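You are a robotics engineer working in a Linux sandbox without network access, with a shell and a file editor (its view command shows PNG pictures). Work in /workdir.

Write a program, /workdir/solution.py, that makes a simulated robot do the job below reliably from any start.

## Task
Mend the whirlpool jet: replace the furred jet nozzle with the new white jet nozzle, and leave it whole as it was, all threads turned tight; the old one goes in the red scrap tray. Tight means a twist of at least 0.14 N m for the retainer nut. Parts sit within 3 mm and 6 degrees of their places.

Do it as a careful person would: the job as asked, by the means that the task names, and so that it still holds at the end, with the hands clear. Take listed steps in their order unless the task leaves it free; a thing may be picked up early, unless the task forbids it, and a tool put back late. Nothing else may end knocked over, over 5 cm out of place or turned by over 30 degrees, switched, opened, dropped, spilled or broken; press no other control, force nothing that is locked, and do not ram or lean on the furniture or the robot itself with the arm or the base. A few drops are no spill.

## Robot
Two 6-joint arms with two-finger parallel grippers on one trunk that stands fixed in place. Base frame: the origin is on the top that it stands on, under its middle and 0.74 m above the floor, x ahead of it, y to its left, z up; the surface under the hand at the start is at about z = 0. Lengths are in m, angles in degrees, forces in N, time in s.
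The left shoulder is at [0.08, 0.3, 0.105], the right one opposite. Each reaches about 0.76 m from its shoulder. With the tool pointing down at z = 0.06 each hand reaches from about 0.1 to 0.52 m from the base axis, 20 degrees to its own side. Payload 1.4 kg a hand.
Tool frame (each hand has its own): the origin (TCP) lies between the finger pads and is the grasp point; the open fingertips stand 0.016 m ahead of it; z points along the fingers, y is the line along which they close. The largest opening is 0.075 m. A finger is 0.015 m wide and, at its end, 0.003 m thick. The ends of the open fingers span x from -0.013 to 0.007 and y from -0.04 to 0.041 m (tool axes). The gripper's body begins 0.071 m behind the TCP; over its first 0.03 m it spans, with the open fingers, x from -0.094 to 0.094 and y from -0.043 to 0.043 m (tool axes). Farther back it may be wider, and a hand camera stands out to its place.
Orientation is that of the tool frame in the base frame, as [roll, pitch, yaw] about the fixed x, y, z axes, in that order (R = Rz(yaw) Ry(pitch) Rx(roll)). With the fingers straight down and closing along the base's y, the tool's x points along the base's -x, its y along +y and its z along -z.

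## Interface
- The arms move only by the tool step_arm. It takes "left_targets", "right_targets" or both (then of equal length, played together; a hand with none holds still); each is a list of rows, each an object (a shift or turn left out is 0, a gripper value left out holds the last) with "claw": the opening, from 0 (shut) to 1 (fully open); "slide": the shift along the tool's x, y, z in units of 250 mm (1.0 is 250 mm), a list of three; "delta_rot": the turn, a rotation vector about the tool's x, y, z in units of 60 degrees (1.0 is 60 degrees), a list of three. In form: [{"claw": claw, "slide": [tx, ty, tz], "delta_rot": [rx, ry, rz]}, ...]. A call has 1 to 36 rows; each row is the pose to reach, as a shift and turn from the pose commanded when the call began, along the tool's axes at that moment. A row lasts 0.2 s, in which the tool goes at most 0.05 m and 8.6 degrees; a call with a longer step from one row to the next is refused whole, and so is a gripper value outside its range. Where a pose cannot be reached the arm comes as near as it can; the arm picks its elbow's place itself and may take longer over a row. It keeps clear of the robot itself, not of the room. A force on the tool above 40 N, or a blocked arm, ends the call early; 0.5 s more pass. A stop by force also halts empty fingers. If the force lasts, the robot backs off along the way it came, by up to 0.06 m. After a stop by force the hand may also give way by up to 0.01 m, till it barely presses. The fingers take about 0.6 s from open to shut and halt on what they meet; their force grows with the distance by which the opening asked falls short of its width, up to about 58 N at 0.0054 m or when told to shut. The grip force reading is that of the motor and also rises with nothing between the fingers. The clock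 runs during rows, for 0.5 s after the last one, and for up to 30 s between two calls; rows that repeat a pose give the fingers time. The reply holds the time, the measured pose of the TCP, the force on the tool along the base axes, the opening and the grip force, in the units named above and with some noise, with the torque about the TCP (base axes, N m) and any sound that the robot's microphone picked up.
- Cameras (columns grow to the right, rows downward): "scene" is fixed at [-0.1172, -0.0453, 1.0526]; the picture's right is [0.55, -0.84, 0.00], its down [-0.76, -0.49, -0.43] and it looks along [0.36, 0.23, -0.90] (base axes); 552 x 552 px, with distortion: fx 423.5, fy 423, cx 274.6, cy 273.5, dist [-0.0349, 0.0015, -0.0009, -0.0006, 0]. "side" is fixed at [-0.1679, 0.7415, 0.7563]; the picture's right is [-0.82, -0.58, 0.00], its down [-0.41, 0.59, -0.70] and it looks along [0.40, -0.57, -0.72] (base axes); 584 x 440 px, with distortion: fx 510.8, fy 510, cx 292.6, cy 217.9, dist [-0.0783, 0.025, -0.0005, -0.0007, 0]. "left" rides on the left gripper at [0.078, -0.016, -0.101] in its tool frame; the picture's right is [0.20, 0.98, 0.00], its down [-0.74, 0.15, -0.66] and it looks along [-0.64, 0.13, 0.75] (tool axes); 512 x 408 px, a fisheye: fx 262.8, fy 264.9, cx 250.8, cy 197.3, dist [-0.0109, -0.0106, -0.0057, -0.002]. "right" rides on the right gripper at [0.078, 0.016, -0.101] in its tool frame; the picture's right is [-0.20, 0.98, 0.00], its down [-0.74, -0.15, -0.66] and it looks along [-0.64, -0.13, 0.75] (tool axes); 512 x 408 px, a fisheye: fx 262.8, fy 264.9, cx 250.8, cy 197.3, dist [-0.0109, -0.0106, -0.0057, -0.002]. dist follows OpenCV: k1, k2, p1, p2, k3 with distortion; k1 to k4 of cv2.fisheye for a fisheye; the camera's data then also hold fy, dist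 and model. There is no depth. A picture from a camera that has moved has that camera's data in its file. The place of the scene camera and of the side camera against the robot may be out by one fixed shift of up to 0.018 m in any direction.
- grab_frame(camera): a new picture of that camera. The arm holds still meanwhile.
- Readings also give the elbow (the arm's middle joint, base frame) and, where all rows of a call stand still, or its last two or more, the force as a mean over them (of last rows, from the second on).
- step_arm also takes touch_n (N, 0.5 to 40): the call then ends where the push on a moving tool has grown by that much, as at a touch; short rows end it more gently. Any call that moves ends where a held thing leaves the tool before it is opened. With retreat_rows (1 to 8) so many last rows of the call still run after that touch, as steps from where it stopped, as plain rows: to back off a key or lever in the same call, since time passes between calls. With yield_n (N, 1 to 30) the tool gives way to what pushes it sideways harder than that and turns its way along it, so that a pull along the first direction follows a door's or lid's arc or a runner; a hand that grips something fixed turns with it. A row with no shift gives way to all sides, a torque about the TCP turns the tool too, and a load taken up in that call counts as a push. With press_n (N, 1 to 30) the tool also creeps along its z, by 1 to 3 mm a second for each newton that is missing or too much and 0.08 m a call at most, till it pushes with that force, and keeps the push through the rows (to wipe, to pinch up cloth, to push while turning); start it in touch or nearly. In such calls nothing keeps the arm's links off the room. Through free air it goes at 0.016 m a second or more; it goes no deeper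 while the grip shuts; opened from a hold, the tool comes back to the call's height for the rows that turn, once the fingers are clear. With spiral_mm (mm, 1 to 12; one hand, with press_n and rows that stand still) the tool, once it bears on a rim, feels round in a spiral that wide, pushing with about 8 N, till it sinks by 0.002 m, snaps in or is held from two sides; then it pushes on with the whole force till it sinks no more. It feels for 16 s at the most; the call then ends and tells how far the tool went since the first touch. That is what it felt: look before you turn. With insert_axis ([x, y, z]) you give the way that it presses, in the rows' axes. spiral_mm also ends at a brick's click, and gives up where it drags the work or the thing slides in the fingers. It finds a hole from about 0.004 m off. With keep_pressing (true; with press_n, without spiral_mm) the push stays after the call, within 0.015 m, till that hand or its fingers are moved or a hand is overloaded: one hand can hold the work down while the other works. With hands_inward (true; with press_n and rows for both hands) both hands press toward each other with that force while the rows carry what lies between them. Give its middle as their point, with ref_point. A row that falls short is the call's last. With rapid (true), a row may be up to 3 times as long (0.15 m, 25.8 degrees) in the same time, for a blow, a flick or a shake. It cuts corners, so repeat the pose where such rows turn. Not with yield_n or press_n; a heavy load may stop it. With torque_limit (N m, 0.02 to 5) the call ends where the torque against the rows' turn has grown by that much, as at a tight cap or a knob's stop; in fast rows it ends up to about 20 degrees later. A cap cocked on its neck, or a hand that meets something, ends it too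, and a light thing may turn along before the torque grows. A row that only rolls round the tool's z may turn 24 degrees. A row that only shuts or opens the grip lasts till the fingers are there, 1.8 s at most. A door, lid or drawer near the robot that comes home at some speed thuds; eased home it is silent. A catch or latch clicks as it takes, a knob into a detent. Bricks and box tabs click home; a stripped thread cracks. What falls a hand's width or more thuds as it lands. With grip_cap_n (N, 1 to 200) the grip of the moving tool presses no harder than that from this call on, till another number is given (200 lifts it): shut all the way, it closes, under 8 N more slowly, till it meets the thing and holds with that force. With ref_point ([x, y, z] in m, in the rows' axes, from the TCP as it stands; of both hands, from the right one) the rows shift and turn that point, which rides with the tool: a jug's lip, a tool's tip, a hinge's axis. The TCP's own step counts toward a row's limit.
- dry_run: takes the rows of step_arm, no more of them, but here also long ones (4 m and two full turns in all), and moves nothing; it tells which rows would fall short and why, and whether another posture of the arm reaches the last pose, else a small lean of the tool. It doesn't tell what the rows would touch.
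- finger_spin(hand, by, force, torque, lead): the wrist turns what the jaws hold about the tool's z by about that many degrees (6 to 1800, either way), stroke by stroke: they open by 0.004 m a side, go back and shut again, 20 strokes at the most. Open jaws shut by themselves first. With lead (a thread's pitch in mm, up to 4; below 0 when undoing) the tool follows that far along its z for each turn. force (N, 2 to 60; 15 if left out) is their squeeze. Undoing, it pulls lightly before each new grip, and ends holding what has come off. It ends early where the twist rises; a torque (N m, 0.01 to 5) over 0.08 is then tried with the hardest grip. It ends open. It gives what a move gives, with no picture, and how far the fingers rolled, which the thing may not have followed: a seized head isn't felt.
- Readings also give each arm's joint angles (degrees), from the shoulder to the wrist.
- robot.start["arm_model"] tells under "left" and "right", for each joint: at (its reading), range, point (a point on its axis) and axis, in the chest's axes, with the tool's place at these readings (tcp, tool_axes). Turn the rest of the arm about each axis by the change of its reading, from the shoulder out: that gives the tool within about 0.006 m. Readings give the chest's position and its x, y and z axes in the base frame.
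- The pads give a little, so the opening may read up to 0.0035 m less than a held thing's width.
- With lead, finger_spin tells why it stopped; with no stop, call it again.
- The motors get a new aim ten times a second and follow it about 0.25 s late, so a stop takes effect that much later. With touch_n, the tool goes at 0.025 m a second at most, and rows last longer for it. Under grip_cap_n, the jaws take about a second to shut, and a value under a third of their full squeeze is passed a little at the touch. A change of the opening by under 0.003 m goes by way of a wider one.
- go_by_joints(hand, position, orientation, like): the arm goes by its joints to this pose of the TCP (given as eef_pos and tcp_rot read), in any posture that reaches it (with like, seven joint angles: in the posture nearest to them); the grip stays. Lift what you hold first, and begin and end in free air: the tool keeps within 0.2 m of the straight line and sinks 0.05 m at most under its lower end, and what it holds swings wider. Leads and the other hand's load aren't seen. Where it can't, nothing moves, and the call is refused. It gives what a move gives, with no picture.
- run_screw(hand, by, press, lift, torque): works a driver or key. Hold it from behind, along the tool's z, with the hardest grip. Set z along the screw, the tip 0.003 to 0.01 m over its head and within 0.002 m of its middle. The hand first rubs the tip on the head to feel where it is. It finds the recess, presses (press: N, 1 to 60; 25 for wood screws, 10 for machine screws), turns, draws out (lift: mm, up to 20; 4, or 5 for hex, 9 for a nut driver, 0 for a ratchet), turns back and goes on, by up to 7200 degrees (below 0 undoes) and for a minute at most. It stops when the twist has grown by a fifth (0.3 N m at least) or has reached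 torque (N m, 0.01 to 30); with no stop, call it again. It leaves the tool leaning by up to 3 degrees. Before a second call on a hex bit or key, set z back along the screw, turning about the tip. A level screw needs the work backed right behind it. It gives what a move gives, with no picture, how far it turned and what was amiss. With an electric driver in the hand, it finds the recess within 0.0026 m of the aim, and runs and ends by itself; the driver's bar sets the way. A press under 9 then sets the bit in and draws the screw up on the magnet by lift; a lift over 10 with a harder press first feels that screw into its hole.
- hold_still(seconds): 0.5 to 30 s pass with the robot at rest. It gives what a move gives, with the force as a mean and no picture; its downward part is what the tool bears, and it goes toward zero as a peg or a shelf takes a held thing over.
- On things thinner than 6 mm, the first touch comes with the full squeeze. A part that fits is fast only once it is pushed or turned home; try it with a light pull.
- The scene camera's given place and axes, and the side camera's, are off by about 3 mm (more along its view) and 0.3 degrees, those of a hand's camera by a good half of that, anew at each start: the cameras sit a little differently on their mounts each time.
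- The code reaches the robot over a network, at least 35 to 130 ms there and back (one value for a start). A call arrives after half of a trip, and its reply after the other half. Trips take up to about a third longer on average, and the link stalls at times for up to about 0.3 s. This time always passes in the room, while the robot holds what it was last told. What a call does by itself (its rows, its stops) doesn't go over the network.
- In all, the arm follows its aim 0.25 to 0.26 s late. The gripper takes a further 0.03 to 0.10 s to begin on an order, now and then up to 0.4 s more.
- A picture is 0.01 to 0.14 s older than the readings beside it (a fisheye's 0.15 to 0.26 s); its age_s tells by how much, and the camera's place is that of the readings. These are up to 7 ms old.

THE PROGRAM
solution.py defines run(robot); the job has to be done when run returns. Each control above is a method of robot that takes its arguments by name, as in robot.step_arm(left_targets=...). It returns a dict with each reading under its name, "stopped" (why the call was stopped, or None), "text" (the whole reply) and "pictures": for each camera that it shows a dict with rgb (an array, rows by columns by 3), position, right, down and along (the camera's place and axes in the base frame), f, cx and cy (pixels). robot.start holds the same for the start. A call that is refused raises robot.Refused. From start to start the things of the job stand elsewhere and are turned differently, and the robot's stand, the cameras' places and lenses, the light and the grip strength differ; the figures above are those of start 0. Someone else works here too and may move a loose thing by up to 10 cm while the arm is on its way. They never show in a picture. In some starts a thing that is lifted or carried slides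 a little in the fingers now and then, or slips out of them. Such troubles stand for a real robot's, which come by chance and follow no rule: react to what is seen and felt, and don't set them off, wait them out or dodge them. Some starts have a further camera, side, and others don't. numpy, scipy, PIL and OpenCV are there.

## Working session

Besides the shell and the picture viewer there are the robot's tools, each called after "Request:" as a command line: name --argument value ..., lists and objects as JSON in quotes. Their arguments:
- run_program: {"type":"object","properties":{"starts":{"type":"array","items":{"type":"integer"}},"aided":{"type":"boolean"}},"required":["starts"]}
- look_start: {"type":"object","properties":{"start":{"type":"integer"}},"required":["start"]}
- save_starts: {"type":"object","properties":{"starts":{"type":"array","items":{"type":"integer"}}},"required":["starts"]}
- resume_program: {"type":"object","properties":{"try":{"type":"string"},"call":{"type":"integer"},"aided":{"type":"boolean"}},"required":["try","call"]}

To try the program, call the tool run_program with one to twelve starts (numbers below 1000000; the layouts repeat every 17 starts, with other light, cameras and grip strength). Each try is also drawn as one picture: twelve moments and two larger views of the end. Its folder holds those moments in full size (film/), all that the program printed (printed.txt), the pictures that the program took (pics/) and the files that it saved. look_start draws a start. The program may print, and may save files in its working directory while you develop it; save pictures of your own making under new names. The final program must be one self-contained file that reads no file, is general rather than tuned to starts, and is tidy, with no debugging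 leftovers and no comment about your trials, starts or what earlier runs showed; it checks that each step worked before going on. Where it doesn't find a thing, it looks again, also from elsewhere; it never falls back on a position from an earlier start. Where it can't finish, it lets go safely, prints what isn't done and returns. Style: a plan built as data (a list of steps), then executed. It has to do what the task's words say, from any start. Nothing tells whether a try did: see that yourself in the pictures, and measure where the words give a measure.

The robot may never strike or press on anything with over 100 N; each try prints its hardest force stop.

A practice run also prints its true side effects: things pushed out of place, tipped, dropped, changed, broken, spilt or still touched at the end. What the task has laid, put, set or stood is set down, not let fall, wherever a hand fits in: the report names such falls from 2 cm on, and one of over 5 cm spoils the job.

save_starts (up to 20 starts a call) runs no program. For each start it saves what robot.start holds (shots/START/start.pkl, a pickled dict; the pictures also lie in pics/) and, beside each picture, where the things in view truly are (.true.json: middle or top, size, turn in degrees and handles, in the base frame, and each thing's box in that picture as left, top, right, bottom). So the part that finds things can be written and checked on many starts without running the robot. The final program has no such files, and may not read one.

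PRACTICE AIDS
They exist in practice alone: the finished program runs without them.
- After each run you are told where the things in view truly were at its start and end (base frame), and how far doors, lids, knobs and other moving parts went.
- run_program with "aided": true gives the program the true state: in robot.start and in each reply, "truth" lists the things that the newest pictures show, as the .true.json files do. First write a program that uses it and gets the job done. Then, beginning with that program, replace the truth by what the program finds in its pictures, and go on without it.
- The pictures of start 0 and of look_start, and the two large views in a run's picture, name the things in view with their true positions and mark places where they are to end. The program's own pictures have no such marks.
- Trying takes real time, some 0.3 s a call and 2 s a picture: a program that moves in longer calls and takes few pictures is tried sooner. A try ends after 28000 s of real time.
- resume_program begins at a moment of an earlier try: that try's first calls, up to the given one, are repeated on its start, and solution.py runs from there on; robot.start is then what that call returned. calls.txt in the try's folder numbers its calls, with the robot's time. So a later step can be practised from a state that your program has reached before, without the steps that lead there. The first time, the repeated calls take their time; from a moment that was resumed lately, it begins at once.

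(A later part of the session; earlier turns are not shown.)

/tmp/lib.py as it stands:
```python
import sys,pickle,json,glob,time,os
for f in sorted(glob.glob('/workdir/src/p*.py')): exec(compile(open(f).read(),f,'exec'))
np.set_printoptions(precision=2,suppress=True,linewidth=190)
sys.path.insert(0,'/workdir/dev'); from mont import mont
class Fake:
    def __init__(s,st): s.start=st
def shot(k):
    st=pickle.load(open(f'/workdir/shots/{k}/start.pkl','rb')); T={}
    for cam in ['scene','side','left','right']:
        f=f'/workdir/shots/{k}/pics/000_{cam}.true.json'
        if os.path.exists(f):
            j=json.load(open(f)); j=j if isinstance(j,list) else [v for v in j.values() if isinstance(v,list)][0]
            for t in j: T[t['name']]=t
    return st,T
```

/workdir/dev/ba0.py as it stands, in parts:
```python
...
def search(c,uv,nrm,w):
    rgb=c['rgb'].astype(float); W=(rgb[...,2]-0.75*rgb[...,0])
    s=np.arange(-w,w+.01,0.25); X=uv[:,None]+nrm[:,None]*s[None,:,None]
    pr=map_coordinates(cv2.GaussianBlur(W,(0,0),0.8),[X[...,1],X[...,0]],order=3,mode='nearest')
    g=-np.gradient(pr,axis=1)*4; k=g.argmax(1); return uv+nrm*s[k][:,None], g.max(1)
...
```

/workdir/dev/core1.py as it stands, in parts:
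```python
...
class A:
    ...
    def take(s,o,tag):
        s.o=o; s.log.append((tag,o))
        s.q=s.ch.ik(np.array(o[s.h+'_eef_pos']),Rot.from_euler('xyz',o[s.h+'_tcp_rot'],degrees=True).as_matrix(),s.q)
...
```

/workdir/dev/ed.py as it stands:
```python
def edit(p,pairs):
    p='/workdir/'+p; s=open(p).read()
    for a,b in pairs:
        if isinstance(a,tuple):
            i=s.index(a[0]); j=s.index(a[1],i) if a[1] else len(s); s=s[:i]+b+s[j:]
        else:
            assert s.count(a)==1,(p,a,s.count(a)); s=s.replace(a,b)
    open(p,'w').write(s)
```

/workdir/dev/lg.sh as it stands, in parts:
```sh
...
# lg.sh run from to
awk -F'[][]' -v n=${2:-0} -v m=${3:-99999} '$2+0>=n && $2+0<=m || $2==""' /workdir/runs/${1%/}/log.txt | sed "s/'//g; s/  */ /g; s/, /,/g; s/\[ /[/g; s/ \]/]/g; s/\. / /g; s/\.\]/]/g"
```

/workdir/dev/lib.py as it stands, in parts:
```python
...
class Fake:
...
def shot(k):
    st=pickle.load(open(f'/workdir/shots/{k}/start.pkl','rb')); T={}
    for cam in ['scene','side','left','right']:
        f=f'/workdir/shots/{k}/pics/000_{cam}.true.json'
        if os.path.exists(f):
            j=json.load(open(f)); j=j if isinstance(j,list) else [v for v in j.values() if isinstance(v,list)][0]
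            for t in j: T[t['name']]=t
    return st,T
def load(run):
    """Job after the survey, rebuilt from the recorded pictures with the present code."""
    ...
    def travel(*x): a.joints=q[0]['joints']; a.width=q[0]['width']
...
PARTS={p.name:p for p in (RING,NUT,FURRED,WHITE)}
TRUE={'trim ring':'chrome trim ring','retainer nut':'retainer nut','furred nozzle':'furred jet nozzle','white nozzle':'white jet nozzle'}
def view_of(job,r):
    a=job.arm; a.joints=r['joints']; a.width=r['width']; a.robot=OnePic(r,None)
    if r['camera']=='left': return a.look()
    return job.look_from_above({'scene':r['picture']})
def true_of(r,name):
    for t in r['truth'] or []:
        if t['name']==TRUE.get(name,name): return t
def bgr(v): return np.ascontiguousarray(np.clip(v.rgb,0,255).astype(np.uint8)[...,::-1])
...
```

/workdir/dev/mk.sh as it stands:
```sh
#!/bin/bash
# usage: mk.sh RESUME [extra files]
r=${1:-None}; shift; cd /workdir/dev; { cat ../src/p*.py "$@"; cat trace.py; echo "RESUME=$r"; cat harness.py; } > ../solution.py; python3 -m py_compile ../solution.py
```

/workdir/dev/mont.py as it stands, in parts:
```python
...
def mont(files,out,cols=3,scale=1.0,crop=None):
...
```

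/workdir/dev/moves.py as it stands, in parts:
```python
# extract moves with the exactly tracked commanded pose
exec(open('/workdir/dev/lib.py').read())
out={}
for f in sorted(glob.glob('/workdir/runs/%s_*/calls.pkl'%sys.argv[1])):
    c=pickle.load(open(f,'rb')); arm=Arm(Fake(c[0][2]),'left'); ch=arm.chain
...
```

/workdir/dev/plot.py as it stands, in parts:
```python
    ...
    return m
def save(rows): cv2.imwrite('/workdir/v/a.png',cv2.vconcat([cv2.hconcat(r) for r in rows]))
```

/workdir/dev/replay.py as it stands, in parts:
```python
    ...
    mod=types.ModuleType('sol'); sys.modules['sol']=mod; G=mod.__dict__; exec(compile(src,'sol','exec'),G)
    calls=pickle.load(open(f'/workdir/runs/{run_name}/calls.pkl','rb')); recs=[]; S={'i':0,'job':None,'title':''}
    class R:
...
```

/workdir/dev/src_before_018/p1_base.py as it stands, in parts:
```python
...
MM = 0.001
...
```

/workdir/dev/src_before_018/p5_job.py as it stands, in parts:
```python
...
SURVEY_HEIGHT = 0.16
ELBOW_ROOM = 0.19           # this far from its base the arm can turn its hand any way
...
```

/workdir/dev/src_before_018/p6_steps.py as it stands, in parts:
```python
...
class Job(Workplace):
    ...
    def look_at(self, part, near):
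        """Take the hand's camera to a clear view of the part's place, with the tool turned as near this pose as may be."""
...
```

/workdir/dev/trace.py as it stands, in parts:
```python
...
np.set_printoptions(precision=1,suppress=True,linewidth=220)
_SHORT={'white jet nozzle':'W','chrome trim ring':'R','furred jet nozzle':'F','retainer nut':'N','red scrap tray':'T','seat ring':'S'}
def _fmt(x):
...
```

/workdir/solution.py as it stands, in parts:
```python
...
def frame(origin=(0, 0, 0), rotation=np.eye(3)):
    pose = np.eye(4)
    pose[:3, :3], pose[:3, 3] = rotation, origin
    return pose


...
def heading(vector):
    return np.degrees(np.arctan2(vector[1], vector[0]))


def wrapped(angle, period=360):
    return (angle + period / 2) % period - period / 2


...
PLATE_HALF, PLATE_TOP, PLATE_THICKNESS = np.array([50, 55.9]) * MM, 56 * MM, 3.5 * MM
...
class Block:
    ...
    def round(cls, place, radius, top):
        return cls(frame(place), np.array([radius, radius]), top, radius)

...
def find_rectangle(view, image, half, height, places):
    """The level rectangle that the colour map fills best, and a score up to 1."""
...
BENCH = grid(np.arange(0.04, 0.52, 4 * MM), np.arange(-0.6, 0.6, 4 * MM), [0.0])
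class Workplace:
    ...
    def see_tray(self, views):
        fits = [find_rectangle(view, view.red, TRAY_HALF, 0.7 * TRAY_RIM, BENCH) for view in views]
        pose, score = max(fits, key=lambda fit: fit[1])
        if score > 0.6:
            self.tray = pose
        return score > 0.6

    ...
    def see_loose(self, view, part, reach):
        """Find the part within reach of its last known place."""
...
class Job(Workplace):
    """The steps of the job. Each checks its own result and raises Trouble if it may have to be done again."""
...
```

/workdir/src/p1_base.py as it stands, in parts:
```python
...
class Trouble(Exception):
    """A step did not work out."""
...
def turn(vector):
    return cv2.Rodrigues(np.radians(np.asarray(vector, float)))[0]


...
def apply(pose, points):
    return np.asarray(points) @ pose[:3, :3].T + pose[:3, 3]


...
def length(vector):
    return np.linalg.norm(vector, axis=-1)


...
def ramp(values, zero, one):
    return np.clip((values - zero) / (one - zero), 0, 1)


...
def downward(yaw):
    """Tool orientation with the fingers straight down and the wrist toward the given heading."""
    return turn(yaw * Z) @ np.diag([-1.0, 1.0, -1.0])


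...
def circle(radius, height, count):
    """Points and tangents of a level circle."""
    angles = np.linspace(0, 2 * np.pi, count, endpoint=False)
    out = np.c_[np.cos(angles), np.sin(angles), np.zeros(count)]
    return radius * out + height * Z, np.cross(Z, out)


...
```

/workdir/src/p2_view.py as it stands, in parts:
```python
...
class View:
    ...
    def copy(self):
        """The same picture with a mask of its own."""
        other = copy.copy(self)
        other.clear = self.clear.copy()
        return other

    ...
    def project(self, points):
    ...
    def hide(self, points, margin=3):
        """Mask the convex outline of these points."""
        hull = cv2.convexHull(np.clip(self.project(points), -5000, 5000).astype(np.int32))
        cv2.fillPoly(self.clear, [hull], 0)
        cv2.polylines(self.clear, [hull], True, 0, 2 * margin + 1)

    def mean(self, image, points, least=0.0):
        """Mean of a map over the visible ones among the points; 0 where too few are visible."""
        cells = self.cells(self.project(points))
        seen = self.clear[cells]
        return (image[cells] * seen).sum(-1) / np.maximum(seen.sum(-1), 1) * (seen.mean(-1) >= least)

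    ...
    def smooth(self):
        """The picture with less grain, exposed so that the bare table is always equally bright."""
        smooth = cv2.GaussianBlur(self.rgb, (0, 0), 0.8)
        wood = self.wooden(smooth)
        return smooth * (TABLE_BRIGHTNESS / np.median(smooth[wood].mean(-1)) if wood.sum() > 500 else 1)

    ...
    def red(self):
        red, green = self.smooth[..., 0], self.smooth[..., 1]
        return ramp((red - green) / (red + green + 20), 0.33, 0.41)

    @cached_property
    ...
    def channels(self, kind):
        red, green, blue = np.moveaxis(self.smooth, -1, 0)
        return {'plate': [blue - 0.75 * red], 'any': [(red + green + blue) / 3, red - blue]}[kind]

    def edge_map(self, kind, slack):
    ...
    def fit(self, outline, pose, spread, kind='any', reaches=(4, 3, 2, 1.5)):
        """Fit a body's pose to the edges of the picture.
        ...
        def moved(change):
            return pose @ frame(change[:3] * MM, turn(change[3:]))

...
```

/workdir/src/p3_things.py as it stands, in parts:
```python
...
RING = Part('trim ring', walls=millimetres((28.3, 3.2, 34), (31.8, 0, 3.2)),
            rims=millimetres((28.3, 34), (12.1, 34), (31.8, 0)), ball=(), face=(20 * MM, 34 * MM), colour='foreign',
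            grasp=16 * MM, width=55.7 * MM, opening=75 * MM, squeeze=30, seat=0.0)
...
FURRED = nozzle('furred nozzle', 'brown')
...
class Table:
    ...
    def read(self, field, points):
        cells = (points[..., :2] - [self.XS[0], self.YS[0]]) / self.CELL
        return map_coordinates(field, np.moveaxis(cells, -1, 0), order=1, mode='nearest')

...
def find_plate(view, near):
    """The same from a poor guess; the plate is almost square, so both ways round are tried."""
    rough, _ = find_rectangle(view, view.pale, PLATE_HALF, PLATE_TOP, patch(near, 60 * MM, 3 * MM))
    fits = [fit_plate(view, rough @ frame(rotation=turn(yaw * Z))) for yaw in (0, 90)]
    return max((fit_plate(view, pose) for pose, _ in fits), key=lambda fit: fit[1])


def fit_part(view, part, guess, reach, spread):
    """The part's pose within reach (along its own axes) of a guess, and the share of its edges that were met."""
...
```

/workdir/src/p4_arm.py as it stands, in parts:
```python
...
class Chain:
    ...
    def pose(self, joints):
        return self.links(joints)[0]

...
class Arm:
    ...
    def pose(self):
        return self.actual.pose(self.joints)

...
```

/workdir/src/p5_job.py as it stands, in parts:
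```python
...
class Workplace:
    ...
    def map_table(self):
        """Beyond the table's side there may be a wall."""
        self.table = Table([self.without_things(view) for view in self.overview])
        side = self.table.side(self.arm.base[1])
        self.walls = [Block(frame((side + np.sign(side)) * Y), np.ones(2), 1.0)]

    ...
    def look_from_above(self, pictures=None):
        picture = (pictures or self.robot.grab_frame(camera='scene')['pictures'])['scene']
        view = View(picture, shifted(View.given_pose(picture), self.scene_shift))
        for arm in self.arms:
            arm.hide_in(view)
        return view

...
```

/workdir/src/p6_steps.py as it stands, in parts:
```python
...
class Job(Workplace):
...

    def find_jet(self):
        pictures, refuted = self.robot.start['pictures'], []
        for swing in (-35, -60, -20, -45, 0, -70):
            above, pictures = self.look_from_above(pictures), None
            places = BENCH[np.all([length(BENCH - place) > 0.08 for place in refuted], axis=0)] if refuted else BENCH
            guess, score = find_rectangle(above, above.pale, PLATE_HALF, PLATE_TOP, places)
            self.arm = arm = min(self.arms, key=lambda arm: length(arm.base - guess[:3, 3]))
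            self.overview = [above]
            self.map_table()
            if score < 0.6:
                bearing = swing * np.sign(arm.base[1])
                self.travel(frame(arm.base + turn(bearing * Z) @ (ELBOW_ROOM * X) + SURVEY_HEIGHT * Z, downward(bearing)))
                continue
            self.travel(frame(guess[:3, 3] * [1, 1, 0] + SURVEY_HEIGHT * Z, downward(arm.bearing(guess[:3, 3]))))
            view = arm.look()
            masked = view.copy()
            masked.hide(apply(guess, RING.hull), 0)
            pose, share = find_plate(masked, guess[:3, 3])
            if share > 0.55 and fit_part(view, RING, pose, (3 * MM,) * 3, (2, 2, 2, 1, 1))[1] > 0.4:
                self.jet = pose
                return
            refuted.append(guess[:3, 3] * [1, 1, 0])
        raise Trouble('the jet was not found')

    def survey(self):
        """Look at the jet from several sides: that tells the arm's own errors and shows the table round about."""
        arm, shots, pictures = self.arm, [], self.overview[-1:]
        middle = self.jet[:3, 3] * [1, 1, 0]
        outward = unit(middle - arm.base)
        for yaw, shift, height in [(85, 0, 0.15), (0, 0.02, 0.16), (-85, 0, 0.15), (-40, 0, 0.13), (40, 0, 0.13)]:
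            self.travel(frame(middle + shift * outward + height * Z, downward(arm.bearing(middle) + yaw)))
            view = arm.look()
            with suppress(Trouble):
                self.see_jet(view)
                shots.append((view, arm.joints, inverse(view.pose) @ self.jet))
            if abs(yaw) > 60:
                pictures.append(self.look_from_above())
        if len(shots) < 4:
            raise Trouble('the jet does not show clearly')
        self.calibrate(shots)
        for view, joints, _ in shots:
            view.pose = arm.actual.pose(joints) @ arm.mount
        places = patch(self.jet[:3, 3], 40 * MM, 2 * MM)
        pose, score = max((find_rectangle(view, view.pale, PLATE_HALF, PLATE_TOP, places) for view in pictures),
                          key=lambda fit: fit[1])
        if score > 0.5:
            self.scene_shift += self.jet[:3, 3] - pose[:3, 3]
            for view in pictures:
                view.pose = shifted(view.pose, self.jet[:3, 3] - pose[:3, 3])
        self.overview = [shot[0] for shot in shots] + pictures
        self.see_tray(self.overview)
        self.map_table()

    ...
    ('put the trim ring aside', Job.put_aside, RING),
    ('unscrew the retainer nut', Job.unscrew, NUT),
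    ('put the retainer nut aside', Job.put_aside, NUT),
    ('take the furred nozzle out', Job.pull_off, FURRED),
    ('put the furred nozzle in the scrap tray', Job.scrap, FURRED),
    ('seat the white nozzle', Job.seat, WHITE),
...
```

```bash
cd /workdir; cat > /tmp/t12.py <<'E'
exec(open('/workdir/dev/lib.py').read())
ims=[]
for k in [0,1,2,5,6,8,9,10,11,12]:
    job,d=load('013_%d'%k)
    rs=[r for r in d['recs'] if r['title'].startswith('put the furred') and r['camera']=='left'][-2:]
    for r in rs:
        v=view_of(job,r); t=true_of(r,'furred nozzle'); foot=np.array(t['centre'])*[1,1,0]+4*MM*Z
        if r['held']: v.hide(apply(job.arm.pose@r['in_hand'],FURRED.hull),4)
        im=bgr(v); im[(v.red>0.5)&((np.indices(v.red.shape).sum(0)%4)==0)]=(255,255,255)
        for q in v.project(foot+circle(24*MM,0,24)[0]): cv2.circle(im,tuple(np.rint(q).astype(int)),1,(0,255,0),-1)
        im=np.ascontiguousarray(im[:240,140:400]); cv2.putText(im,'%d:%d %.2f'%(k,r['i'],v.mean(v.red,foot+circle(24*MM,0,24)[0],0.25)),(5,18),0,0.6,(0,255,255),2); ims.append(im)
mont(ims,'/workdir/v/a.png',6,1.0)
E
python3 /tmp/t12.py
```

```text
(no output)
```

View /workdir/v/a.png

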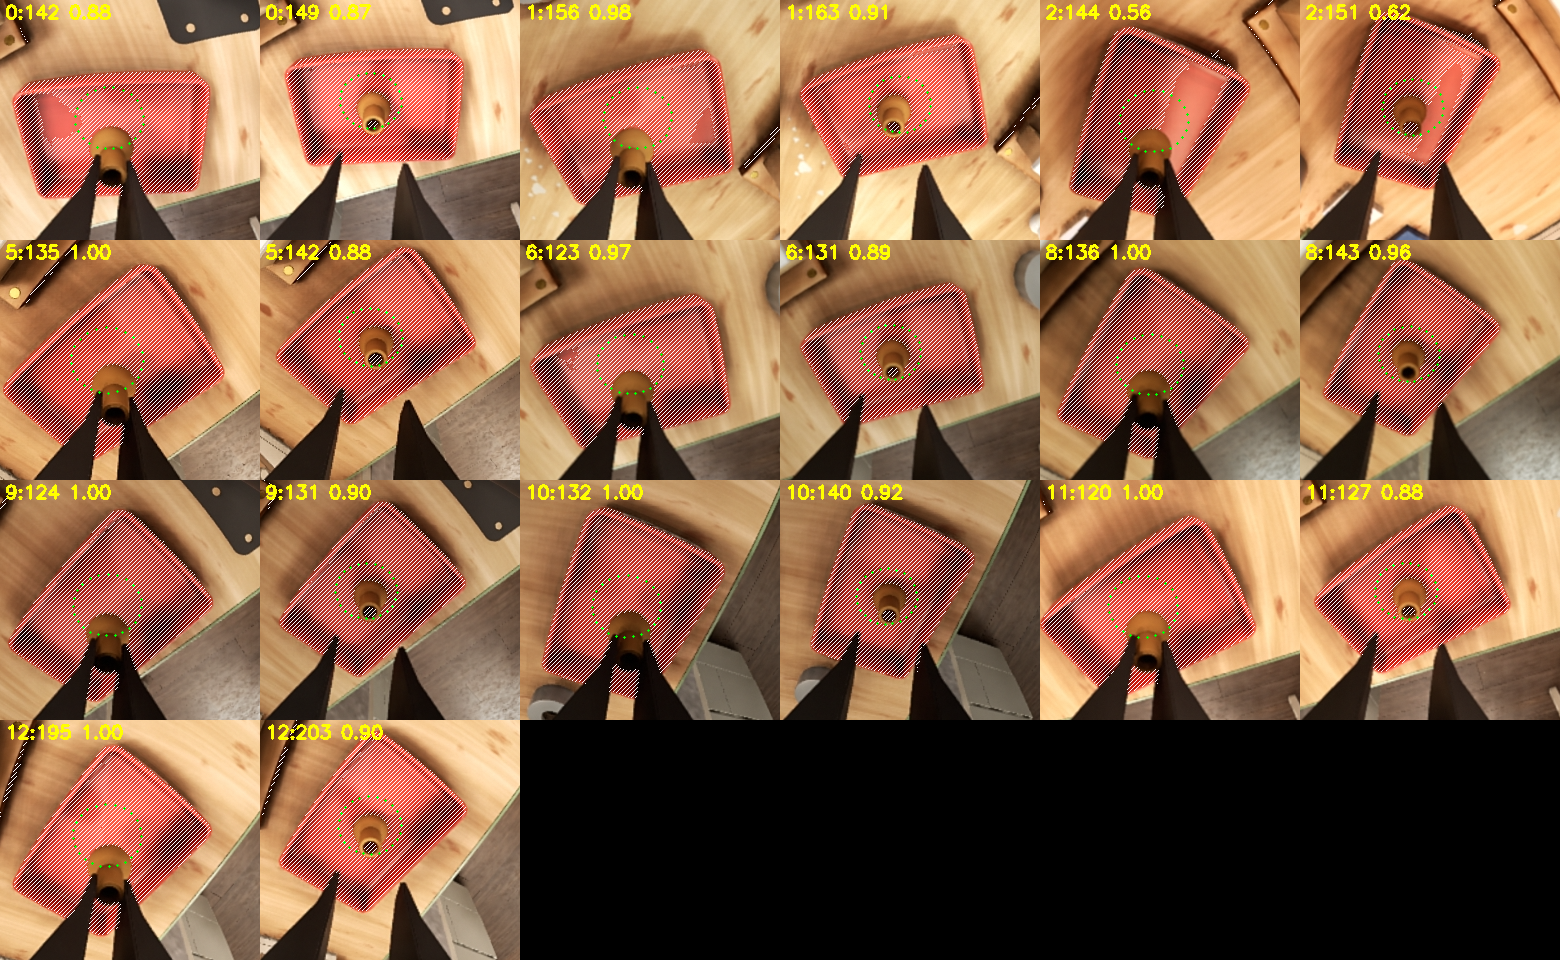

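```bash
cd /workdir; python3 - <<'E'
exec(open('/workdir/dev/ed.py').read())
edit('src/p2_view.py',[("""        red, green = self.smooth[..., 0], self.smooth[..., 1]
        return ramp((red - green) / (red + green + 20), 0.33, 0.41)
""","""        red, green, blue = np.moveaxis(self.smooth, -1, 0)
        return ramp((red - green - 1.5 * abs(green - blue)) / (red + green + 20), 0.1, 0.18)
""")])
E
cat > /tmp/t12.py <<'E'
exec(open('/workdir/dev/lib.py').read())
for k in [0,1,2,5,6,8,9,10,11,12]:
    job,d=load('013_%d'%k); out=[]
    t=next(true_of(r,'red scrap tray') for r in d['recs'] if true_of(r,'red scrap tray')); print(k,'tray err',(job.tray[:2,3]-t['centre'][:2])*1000,'%.0f'%wrapped(heading(job.tray[:3,0])-t['yaw'],180),end=' ')
    for r in [r for r in d['recs'] if r['title'].startswith('put the furred') and r['camera']=='left'][-2:]:
        v=view_of(job,r); t=true_of(r,'furred nozzle'); foot=np.array(t['centre'])*[1,1,0]+4*MM*Z
        if r['held']: v.hide(apply(job.arm.pose@r['in_hand'],FURRED.hull),4)
        print('%.2f'%v.mean(v.red,foot+circle(24*MM,0,24)[0],0.25),end=' ')
    job.places[FURRED]=frame(foot); print(job.see_loose(v,FURRED,15*MM),(job.places[FURRED][:3,3]-foot)*1000)
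bad=0
for k in range(17):
    st,T=shot(k); job=Job(Fake(st)); v=job.look_from_above(st['pictures']); p,s=find_rectangle(v,v.pale,PLATE_HALF,PLATE_TOP,BENCH); ok=job.see_tray([v])
    print(k,'%.2f'%s,np.round((p[:2,3]-T['chrome trim ring']['centre'][:2])*1000) if 'chrome trim ring' in T else '?',ok,end=' | ')
E
python3 /tmp/t12.py; dev/mk.sh None; python3 -m pyflakes solution.py 2>&1 | head
```

```text
0 tray err [-4.  6.] 2 1.00 0.88 True [-1.92  3.41 -1.37]
1 tray err [ 1.4 -3.4] -0 1.00 0.91 True [-3.61 -4.08 -1.84]
2 tray err [ 0.2 -2.6] 1 0.80 0.92 True [-1.8  -2.26 -2.4 ]
5 tray err [ 8. -1.] 2 1.00 0.88 True [-1.72  3.55 -1.91]
6 tray err [  2.67 -13.  ] -2 1.00 0.90 True [-1.72  1.12 -3.87]
8 tray err [ 5. -3.] -1 1.00 0.96 True [-0.42 -1.38 -3.  ]
9 tray err [  2. -11.] -0 1.00 0.92 True [-1.13  2.54 -3.25]
10 tray err [1. 1.] 0 1.00 0.94 True [-0.75  1.94 -4.9 ]
11 tray err [ 0. -4.] -1 1.00 0.88 True [-2.65  0.08 -1.76]
12 tray err [4. 0.] 1 1.00 0.91 True [ 1.12  0.71 -3.24]
0 0.80 [ 3. -2.] True | 1 0.97 [-4.  3.] True | 2 0.96 [2. 7.] True | 3 0.95 [-2.  7.] True | 4 0.95 [ 6. -5.] True | 5 0.79 [ 4. -3.] False | 6 0.69 [  18. -521.] True | 7 0.90 [-4. -0.] True | 8 0.71 [-2. -1.] True | 9 1.00 [-5. 12.] False | 10 1.00 [-4. -1.] True | 11 0.78 [-7.  0.] True | 12 0.96 [-2.  5.] True | 13 0.72 [-2. -7.] True | 14 0.95 [10.  6.] True | 15 0.95 [0. 0.] True | 16 1.00 [4. 3.] True | 
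python3.13: No module named pyflakes
```

```bash
cd /workdir; python3 - <<'E'
exec(open('/workdir/dev/ed.py').read())
edit('src/p6_steps.py',[(("    def find_jet","    def survey"),'''    def take(self, arm):
        self.arm = arm
        self.map_table()

    def glimpse(self, arm, swing):
        """A picture of the scene camera, taken while this arm is swung toward the middle."""
        self.take(arm)
        bearing = -swing * np.sign(arm.base[1])
        self.travel(frame(arm.base + turn(bearing * Z) @ (ELBOW_ROOM * X) + SURVEY_HEIGHT * Z, downward(bearing)))
        view = self.look_from_above()
        self.travel(arm.chain.tool)
        return view

    def jet_is_at(self, guess):
        """Look closely with the nearer hand."""
        self.take(min(self.arms, key=lambda arm: length(arm.base - guess[:3, 3])))
        view = self.look_at(guess[:3, 3], [SURVEY_HEIGHT])
        masked = view.copy()
        masked.hide(apply(guess, RING.hull), 0)
        pose, share = find_plate(masked, guess[:3, 3])
        if share > 0.55 and fit_part(view, RING, pose, (3 * MM,) * 3, (2, 2, 2, 1, 1))[1] > 0.4:
            self.jet = pose
        else:
            self.travel(self.arm.chain.tool)
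        return self.jet is not None

    def find_jet(self):
        self.overview, doubtful = [self.look_from_above(self.robot.start['pictures'])], []
        for view in chain(self.overview[:], (self.glimpse(arm, swing) for swing in (40, 65) for arm in self.arms)):
            self.overview = [view]
            guess, score = find_rectangle(view, view.pale, PLATE_HALF, PLATE_TOP, BENCH)
            if score < 0.75:
                doubtful.append((score, guess))
            elif self.jet_is_at(guess):
                return
        if not any(self.jet_is_at(guess) for _, guess in sorted(doubtful, key=lambda fit: -fit[0])):
            raise Trouble('the jet was not found')

''')])
E
dev/mk.sh None; cat > dev/ev.py <<'E'
# ev.py RUNPREFIX : troubles, events and final truth of each try
import pickle,glob,sys,re,numpy as np
S={'white jet nozzle':'W','chrome trim ring':'R','furred jet nozzle':'F','retainer nut':'N','red scrap tray':'T'}
for d in sorted(glob.glob('/workdir/runs/%s_*'%sys.argv[1]),key=lambda s:int(s.split('start')[1])):
    try: c=pickle.load(open(d+'/calls.pkl','rb'))
    except Exception: print('##',d[14:],'no calls'); continue
    log=open(d+'/log.txt').read().split('\n'); last={}; ev=[]
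    for i,(n,k,o) in enumerate(c):
        for t in o.get('truth',[]):
            if 'centre' in t and t['name'] in S:
                p=np.array(t['centre']); q=last.get(t['name'])
                if q is not None and np.linalg.norm(p-q[0])>0.012 and p[2]<0.03 and q[0][2]<0.03: ev.append('%s moved@%d'%(S[t['name']],i))
                if t['tilt']>15 and (q is None or q[1]<=15): ev.append('%s tilt%d@%d'%(S[t['name']],t['tilt'],i))
                last[t['name']]=(p,t['tilt'])
    T=[o['t'] for _,_,o in c if 't' in o][-1]
    print('##',d[14:],'calls',len(c),'t%.0f'%T,'lower',' '.join('%.0f'%(1000*float(l.split('->')[1])) for l in log if ' lower ' in l),'|',' '.join(ev))
    for l in log:
        if re.match(r'\[\d+\] [a-z]',l) or 'Error' in l: print('    ',l[:150])
        elif re.search('leant|stopped in|out of reach',l): print('    ',l.split(']')[0]+']',re.sub(r'.*? w [\d.]+ ','',l)[:150]) if 'twist' not in l and 'torque' not in l else None
E
```

```text
(no output)
```

Request:
run_program --starts '[3,5,6,7,13,14,15,16]' --aided true

```text
start 3: the program ran to its end; ended at 691 s after 382 calls; force stops 0; side effects: none; picture: runs/018_start3/film.png
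truly, at the start (base frame, m): white jet nozzle middle [0.293, 0.019, 0.018], turned -87.0 degrees; retainer nut middle [0.28, 0.137, 0.074], turned -90.0 degrees; chrome trim ring middle [0.28, 0.137, 0.073], turned -90.0 degrees; furred jet nozzle middle [0.28, 0.137, 0.083], turned -90.0 degrees; jet scrap top [0.265, 0.294, 0.004], turned -87.0 degrees; white mosaic tile middle [0.358, -0.238, 0.006], turned -87.0 degrees; green mosaic tile middle [0.438, -0.238, 0.006], turned -88.0 degrees; green mosaic tile middle [0.278, -0.238, 0.006], turned -95.0 degrees; red scrap tray middle [0.265, 0.294, 0.013], turned -87.0 degrees; blue mosaic tile middle [0.358, -0.153, 0.006], turned -86.0 degrees; blue mosaic tile middle [0.438, -0.153, 0.006], turned -92.0 degrees; drain leaflet middle [0.594, -0.393, 0.133], turned -90.0 degrees; jet leaflet middle [0.53, 0.126, 0.133], turned -80.0 degrees; white mosaic tile middle [0.278, -0.153, 0.006], turned -93.0 degrees; drain cover middle [0.41, -0.483, 0.004], turned -90.0 degrees; spacer block middle [0.195, -0.253, 0.007], turned 0.0 degrees
truly, at the end (base frame, m): white jet nozzle middle [0.279, 0.137, 0.083], turned -73.0 degrees; retainer nut middle [0.28, 0.137, 0.074], turned -10.0 degrees; chrome trim ring middle [0.28, 0.137, 0.073], turned -89.0 degrees; furred jet nozzle middle [0.268, 0.295, 0.022], turned -54.0 degrees; jet scrap top [0.265, 0.294, 0.004], turned -87.0 degrees; white mosaic tile middle [0.358, -0.238, 0.006], turned -87.0 degrees; green mosaic tile middle [0.438, -0.238, 0.006], turned -88.0 degrees; green mosaic tile middle [0.278, -0.238, 0.006], turned -95.0 degrees; blue mosaic tile middle [0.358, -0.153, 0.006], turned -86.0 degrees; blue mosaic tile middle [0.438, -0.153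, 0.006], turned -92.0 degrees; red scrap tray middle [0.265, 0.294, 0.013], turned -87.0 degrees; drain leaflet middle [0.594, -0.393, 0.133], turned -90.0 degrees; white mosaic tile middle [0.278, -0.153, 0.006], turned -93.0 degrees; drain cover middle [0.41, -0.483, 0.004], turned -90.0 degrees; spacer block middle [0.195, -0.253, 0.007], turned 0.0 degrees; spacer block middle [0.195, -0.353, 0.007], turned 0.0 degrees

start 5: the program ran to its end; ended at 12 s after 7 calls; force stops 0; side effects: none; picture: runs/018_start5/film.png
truly, at the start (base frame, m): white jet nozzle middle [0.15, 0.395, 0.018], turned 64.0 degrees; chrome trim ring middle [0.23, 0.287, 0.073], turned -90.0 degrees; furred jet nozzle middle [0.23, 0.287, 0.083], turned -90.0 degrees; jet scrap top [0.274, 0.433, 0.004], turned -97.0 degrees; jet leaflet middle [0.503, 0.272, 0.133], turned -94.0 degrees; drain cover middle [0.36, -0.333, 0.004], turned -90.0 degrees; drain leaflet middle [0.544, -0.243, 0.133], turned -90.0 degrees; red scrap tray middle [0.274, 0.433, 0.013], turned -97.0 degrees; green mosaic tile middle [0.388, -0.088, 0.006], turned -88.0 degrees; white mosaic tile middle [0.308, -0.088, 0.006], turned -87.0 degrees; green mosaic tile middle [0.228, -0.088, 0.006], turned -95.0 degrees; spacer block middle [0.145, -0.203, 0.007], turned 0.0 degrees; blue mosaic tile middle [0.388, -0.003, 0.006], turned -92.0 degrees; blue mosaic tile middle [0.308, -0.003, 0.006], turned -86.0 degrees; spacer block middle [0.145, -0.103, 0.007], turned 0.0 degrees; white mosaic tile middle [0.228, -0.003, 0.006], turned -93.0 degrees
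truly, at the end (base frame, m): white jet nozzle middle [0.15, 0.395, 0.018], turned 64.0 degrees; chrome trim ring middle [0.23, 0.287, 0.073], turned -90.0 degrees; furred jet nozzle middle [0.23, 0.287, 0.083], turned -90.0 degrees; jet scrap top [0.274, 0.433, 0.004], turned -97.0 degrees; jet leaflet middle [0.503, 0.272, 0.133], turned -94.0 degrees; drain cover middle [0.36, -0.333, 0.004], turned -90.0 degrees; drain leaflet middle [0.544, -0.243, 0.133], turned -90.0 degrees; green mosaic tile middle [0.388, -0.088, 0.006], turned -88.0 degrees; red scrap tray middle [0.274, 0.433, 0.013], turned -97.0 degrees; white mosaic tile middle [0.308, -0.088, 0.006], turned -87.0 degrees; green mosaic tile middle [0.228, -0.088, 0.006], turned -95.0 degrees; spacer block middle [0.145, -0.203, 0.007], turned 0.0 degrees; blue mosaic tile middle [0.388, -0.003, 0.006], turned -92.0 degrees; blue mosaic tile middle [0.308, -0.003, 0.006], turned -86.0 degrees; spacer block middle [0.145, -0.103, 0.007], turned 0.0 degrees; white mosaic tile middle [0.228, -0.003, 0.006], turned -93.0 degrees

start 6: the program ran to its end; ended at 756 s after 420 calls; force stops 0; side effects: none; picture: runs/018_start6/film.png
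truly, at the start (base frame, m): white jet nozzle middle [0.287, 0.216, 0.018], turned 140.0 degrees; retainer nut middle [0.28, 0.337, 0.074], turned -90.0 degrees; chrome trim ring middle [0.28, 0.337, 0.073], turned -90.0 degrees; furred jet nozzle middle [0.28, 0.337, 0.083], turned -90.0 degrees; jet scrap top [0.212, 0.489, 0.004], turned -95.0 degrees; drain cover middle [0.41, -0.283, 0.004], turned -90.0 degrees; jet leaflet middle [0.524, 0.312, 0.133], turned -93.0 degrees; drain leaflet middle [0.594, -0.193, 0.133], turned -90.0 degrees; spacer block middle [0.195, -0.153, 0.007], turned 0.0 degrees; blue mosaic tile middle [0.358, 0.047, 0.006], turned -86.0 degrees; blue mosaic tile middle [0.438, 0.047, 0.006], turned -92.0 degrees; white mosaic tile middle [0.358, -0.038, 0.006], turned -87.0 degrees; green mosaic tile middle [0.438, -0.038, 0.006], turned -88.0 degrees; red scrap tray middle [0.212, 0.489, 0.013], turned -95.0 degrees; white mosaic tile middle [0.278, 0.047, 0.006], turned -93.0 degrees; green mosaic tile middle [0.278, -0.038, 0.006], turned -95.0 degrees
truly, at the end (base frame, m): white jet nozzle middle [0.28, 0.336, 0.083], turned 172.0 degrees; retainer nut middle [0.28, 0.337, 0.074], turned -77.0 degrees; chrome trim ring middle [0.28, 0.337, 0.073], turned -99.0 degrees; furred jet nozzle middle [0.21, 0.484, 0.022], turned -138.0 degrees; jet scrap top [0.212, 0.489, 0.004], turned -95.0 degrees; drain cover middle [0.41, -0.283, 0.004], turned -90.0 degrees; drain leaflet middle [0.594, -0.193, 0.133], turned -90.0 degrees; red scrap tray middle [0.212, 0.489, 0.013], turned -95.0 degrees; jet leaflet middle [0.524, 0.312, 0.133], turned -93.0 degrees; spacer block middle [0.195, -0.153, 0.007], turned 0.0 degrees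; white mosaic tile middle [0.358, -0.038, 0.006], turned -87.0 degrees; green mosaic tile middle [0.438, -0.038, 0.006], turned -88.0 degrees; green mosaic tile middle [0.278, -0.038, 0.006], turned -95.0 degrees; white mosaic tile middle [0.278, 0.047, 0.006], turned -93.0 degrees; hair basket middle [0.2, 0.047, 0.023], turned -90.0 degrees; spacer block middle [0.195, -0.053, 0.007], turned 0.0 degrees

start 7: the program ran to its end; ended at 685 s after 371 calls; force stops 0; side effects: none; picture: runs/018_start7/film.png
truly, at the start (base frame, m): white jet nozzle middle [0.349, 0.127, 0.018], turned 0.0 degrees; retainer nut middle [0.28, 0.137, 0.074], turned -90.0 degrees; chrome trim ring middle [0.28, 0.137, 0.073], turned -90.0 degrees; furred jet nozzle middle [0.28, 0.137, 0.083], turned -90.0 degrees; jet scrap top [0.26, 0.284, 0.004], turned -94.0 degrees; red scrap tray middle [0.26, 0.284, 0.013], turned -94.0 degrees; white mosaic tile middle [0.358, -0.238, 0.006], turned -87.0 degrees; green mosaic tile middle [0.438, -0.238, 0.006], turned -88.0 degrees; green mosaic tile middle [0.278, -0.238, 0.006], turned -95.0 degrees; blue mosaic tile middle [0.358, -0.153, 0.006], turned -86.0 degrees; blue mosaic tile middle [0.438, -0.153, 0.006], turned -92.0 degrees; drain leaflet middle [0.594, -0.393, 0.133], turned -90.0 degrees; white mosaic tile middle [0.278, -0.153, 0.006], turned -93.0 degrees; drain cover middle [0.41, -0.483, 0.004], turned -90.0 degrees; spacer block middle [0.195, -0.253, 0.007], turned 0.0 degrees; spacer block middle [0.195, -0.353, 0.007], turned 0.0 degrees
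truly, at the end (base frame, m): white jet nozzle middle [0.279, 0.137, 0.083], turned -5.0 degrees; retainer nut middle [0.28, 0.137, 0.074], turned -18.0 degrees; chrome trim ring middle [0.28, 0.137, 0.073], turned -90.0 degrees; furred jet nozzle middle [0.258, 0.282, 0.022], turned -57.0 degrees; jet scrap top [0.26, 0.284, 0.004], turned -94.0 degrees; white mosaic tile middle [0.358, -0.238, 0.006], turned -87.0 degrees; green mosaic tile middle [0.438, -0.238, 0.006], turned -88.0 degrees; green mosaic tile middle [0.278, -0.238, 0.006], turned -95.0 degrees; blue mosaic tile middle [0.358, -0.153, 0.006], turned -86.0 degrees; blue mosaic tile middle [0.438, -0.153, 0.006], turned -92.0 degrees; red scrap tray middle [0.26, 0.284, 0.013], turned -94.0 degrees; drain leaflet middle [0.594, -0.393, 0.133], turned -90.0 degrees; white mosaic tile middle [0.278, -0.153, 0.006], turned -93.0 degrees; drain cover middle [0.41, -0.483, 0.004], turned -90.0 degrees; jet leaflet middle [0.506, 0.12, 0.133], turned -81.0 degrees; spacer block middle [0.195, -0.253, 0.007], turned 0.0 degrees

start 13: the program ran to its end; ended at 42 s after 28 calls; force stops 0; side effects: none; picture: runs/018_start13/film.png
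truly, at the start (base frame, m): white jet nozzle middle [0.145, 0.164, 0.018], turned -60.0 degrees; retainer nut middle [0.23, 0.287, 0.074], turned -90.0 degrees; chrome trim ring middle [0.23, 0.287, 0.073], turned -90.0 degrees; furred jet nozzle middle [0.23, 0.287, 0.083], turned -90.0 degrees; jet scrap top [0.171, 0.446, 0.004], turned -97.0 degrees; drain cover middle [0.36, -0.333, 0.004], turned -90.0 degrees; drain leaflet middle [0.544, -0.243, 0.133], turned -90.0 degrees; jet leaflet middle [0.468, 0.277, 0.133], turned -92.0 degrees; red scrap tray middle [0.171, 0.446, 0.013], turned -97.0 degrees; green mosaic tile middle [0.388, -0.088, 0.006], turned -88.0 degrees; white mosaic tile middle [0.308, -0.088, 0.006], turned -87.0 degrees; green mosaic tile middle [0.228, -0.088, 0.006], turned -95.0 degrees; spacer block middle [0.145, -0.203, 0.007], turned 0.0 degrees; blue mosaic tile middle [0.388, -0.003, 0.006], turned -92.0 degrees; blue mosaic tile middle [0.308, -0.003, 0.006], turned -86.0 degrees; white mosaic tile middle [0.228, -0.003, 0.006], turned -93.0 degrees
truly, at the end (base frame, m): white jet nozzle middle [0.145, 0.164, 0.018], turned -60.0 degrees; retainer nut middle [0.23, 0.287, 0.074], turned -90.0 degrees; chrome trim ring middle [0.23, 0.287, 0.073], turned -90.0 degrees; furred jet nozzle middle [0.23, 0.287, 0.083], turned -90.0 degrees; jet scrap top [0.171, 0.446, 0.004], turned -97.0 degrees; drain cover middle [0.36, -0.333, 0.004], turned -90.0 degrees; drain leaflet middle [0.544, -0.243, 0.133], turned -90.0 degrees; jet leaflet middle [0.468, 0.277, 0.133], turned -92.0 degrees; green mosaic tile middle [0.388, -0.088, 0.006], turned -88.0 degrees; red scrap tray middle [0.171, 0.446, 0.013], turned -97.0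 degrees; white mosaic tile middle [0.308, -0.088, 0.006], turned -87.0 degrees; green mosaic tile middle [0.228, -0.088, 0.006], turned -95.0 degrees; spacer block middle [0.145, -0.203, 0.007], turned 0.0 degrees; blue mosaic tile middle [0.388, -0.003, 0.006], turned -92.0 degrees; blue mosaic tile middle [0.308, -0.003, 0.006], turned -86.0 degrees; spacer block middle [0.145, -0.103, 0.007], turned 0.0 degrees

start 14: the program ran to its end; ended at 1215 s after 662 calls; force stops 0; side effects: jet trim is still touched; picture: runs/018_start14/film.png
truly, at the start (base frame, m): white jet nozzle middle [0.149, 0.02, 0.018], turned 107.0 degrees; retainer nut middle [0.28, 0.137, 0.074], turned -90.0 degrees; chrome trim ring middle [0.28, 0.137, 0.073], turned -90.0 degrees; furred jet nozzle middle [0.28, 0.137, 0.083], turned -90.0 degrees; jet scrap top [0.243, 0.308, 0.004], turned -78.0 degrees; white mosaic tile middle [0.358, -0.238, 0.006], turned -87.0 degrees; green mosaic tile middle [0.438, -0.238, 0.006], turned -88.0 degrees; green mosaic tile middle [0.278, -0.238, 0.006], turned -95.0 degrees; blue mosaic tile middle [0.358, -0.153, 0.006], turned -86.0 degrees; blue mosaic tile middle [0.438, -0.153, 0.006], turned -92.0 degrees; red scrap tray middle [0.243, 0.308, 0.013], turned -78.0 degrees; drain leaflet middle [0.594, -0.393, 0.133], turned -90.0 degrees; white mosaic tile middle [0.278, -0.153, 0.006], turned -93.0 degrees; drain cover middle [0.41, -0.483, 0.004], turned -90.0 degrees; jet leaflet middle [0.526, 0.098, 0.133], turned -89.0 degrees; spacer block middle [0.195, -0.253, 0.007], turned 0.0 degrees
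truly, at the end (base frame, m): white jet nozzle middle [0.28, 0.136, 0.083], turned 128.0 degrees; retainer nut middle [0.28, 0.137, 0.074], turned -28.0 degrees; chrome trim ring middle [0.147, 0.139, 0.127], turned 138.0 degrees; furred jet nozzle middle [0.246, 0.308, 0.022], turned -48.0 degrees; jet scrap top [0.243, 0.308, 0.004], turned -78.0 degrees; white mosaic tile middle [0.358, -0.238, 0.006], turned -87.0 degrees; green mosaic tile middle [0.438, -0.238, 0.006], turned -88.0 degrees; green mosaic tile middle [0.278, -0.238, 0.006], turned -95.0 degrees; blue mosaic tile middle [0.358, -0.153, 0.006], turned -86.0 degrees; blue mosaic tile middle [0.438, -0.153, 0.006], turned -92.0 degrees; drain leaflet middle [0.594, -0.393, 0.133], turned -90.0 degrees; white mosaic tile middle [0.278, -0.153, 0.006], turned -93.0 degrees; drain cover middle [0.41, -0.483, 0.004], turned -90.0 degrees; red scrap tray middle [0.243, 0.308, 0.013], turned -78.0 degrees; spacer block middle [0.195, -0.253, 0.007], turned 0.0 degrees; spacer block middle [0.195, -0.353, 0.007], turned 0.0 degrees

start 15: the program ran to its end; ended at 761 s after 422 calls; force stops 0; side effects: none; picture: runs/018_start15/film.png
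truly, at the start (base frame, m): white jet nozzle middle [0.265, 0.009, 0.018], turned 176.0 degrees; chrome trim ring middle [0.28, 0.137, 0.073], turned -90.0 degrees; furred jet nozzle middle [0.28, 0.137, 0.083], turned -90.0 degrees; jet scrap top [0.235, 0.286, 0.004], turned -59.0 degrees; white mosaic tile middle [0.358, -0.238, 0.006], turned -87.0 degrees; green mosaic tile middle [0.438, -0.238, 0.006], turned -88.0 degrees; green mosaic tile middle [0.278, -0.238, 0.006], turned -95.0 degrees; blue mosaic tile middle [0.358, -0.153, 0.006], turned -86.0 degrees; blue mosaic tile middle [0.438, -0.153, 0.006], turned -92.0 degrees; jet leaflet middle [0.515, 0.136, 0.133], turned -88.0 degrees; red scrap tray middle [0.235, 0.286, 0.013], turned -59.0 degrees; drain leaflet middle [0.594, -0.393, 0.133], turned -90.0 degrees; white mosaic tile middle [0.278, -0.153, 0.006], turned -93.0 degrees; drain cover middle [0.41, -0.483, 0.004], turned -90.0 degrees; spacer block middle [0.195, -0.253, 0.007], turned 0.0 degrees; spacer block middle [0.195, -0.353, 0.007], turned 0.0 degrees
truly, at the end (base frame, m): white jet nozzle middle [0.279, 0.137, 0.083], turned -166.0 degrees; retainer nut middle [0.28, 0.137, 0.074], turned -25.0 degrees; chrome trim ring middle [0.28, 0.137, 0.073], turned -148.0 degrees; furred jet nozzle middle [0.232, 0.284, 0.022], turned -57.0 degrees; jet scrap top [0.235, 0.286, 0.004], turned -59.0 degrees; white mosaic tile middle [0.358, -0.238, 0.006], turned -87.0 degrees; green mosaic tile middle [0.438, -0.238, 0.006], turned -88.0 degrees; green mosaic tile middle [0.278, -0.238, 0.006], turned -95.0 degrees; blue mosaic tile middle [0.358, -0.153, 0.006], turned -86.0 degrees; blue mosaic tile middle [0.438, -0.153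, 0.006], turned -92.0 degrees; drain leaflet middle [0.594, -0.393, 0.133], turned -90.0 degrees; red scrap tray middle [0.235, 0.286, 0.013], turned -59.0 degrees; white mosaic tile middle [0.278, -0.153, 0.006], turned -93.0 degrees; drain cover middle [0.41, -0.483, 0.004], turned -90.0 degrees; spacer block middle [0.195, -0.253, 0.007], turned 0.0 degrees; jet leaflet middle [0.515, 0.136, 0.133], turned -88.0 degrees

start 16: the program ran to its end; ended at 66 s after 52 calls; force stops 0; side effects: none; picture: runs/018_start16/film.png
truly, at the start (base frame, m): white jet nozzle middle [0.205, 0.165, 0.018], turned 177.0 degrees; retainer nut middle [0.28, 0.137, 0.074], turned -90.0 degrees; chrome trim ring middle [0.28, 0.137, 0.073], turned -90.0 degrees; furred jet nozzle middle [0.28, 0.137, 0.083], turned -90.0 degrees; jet scrap top [0.093, 0.137, 0.004], turned -19.0 degrees; green mosaic tile middle [0.438, -0.238, 0.006], turned -88.0 degrees; white mosaic tile middle [0.358, -0.238, 0.006], turned -87.0 degrees; green mosaic tile middle [0.278, -0.238, 0.006], turned -95.0 degrees; blue mosaic tile middle [0.438, -0.153, 0.006], turned -92.0 degrees; blue mosaic tile middle [0.358, -0.153, 0.006], turned -86.0 degrees; drain leaflet middle [0.594, -0.393, 0.133], turned -90.0 degrees; white mosaic tile middle [0.278, -0.153, 0.006], turned -93.0 degrees; drain cover middle [0.41, -0.483, 0.004], turned -90.0 degrees; spacer block middle [0.195, -0.253, 0.007], turned 0.0 degrees; jet leaflet middle [0.572, 0.122, 0.133], turned -90.0 degrees; spacer block middle [0.195, -0.353, 0.007], turned 0.0 degrees
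truly, at the end (base frame, m): white jet nozzle middle [0.205, 0.165, 0.018], turned 177.0 degrees; retainer nut middle [0.28, 0.137, 0.074], turned -90.0 degrees; chrome trim ring middle [0.28, 0.137, 0.073], turned -90.0 degrees; furred jet nozzle middle [0.28, 0.137, 0.083], turned -90.0 degrees; jet scrap top [0.093, 0.137, 0.004], turned -19.0 degrees; green mosaic tile middle [0.438, -0.238, 0.006], turned -88.0 degrees; white mosaic tile middle [0.358, -0.238, 0.006], turned -87.0 degrees; green mosaic tile middle [0.278, -0.238, 0.006], turned -95.0 degrees; blue mosaic tile middle [0.438, -0.153, 0.006], turned -92.0 degrees; blue mosaic tile middle [0.358, -0.153, 0.006], turned -86.0 degrees; drain leaflet middle [0.594, -0.393, 0.133], turned -90.0 degrees; white mosaic tile middle [0.278, -0.153, 0.006], turned -93.0 degrees; drain cover middle [0.41, -0.483, 0.004], turned -90.0 degrees; spacer block middle [0.195, -0.253, 0.007], turned 0.0 degrees; spacer block middle [0.195, -0.353, 0.007], turned 0.0 degrees; red scrap tray middle [0.093, 0.137, 0.013], turned -19.0 degrees
```

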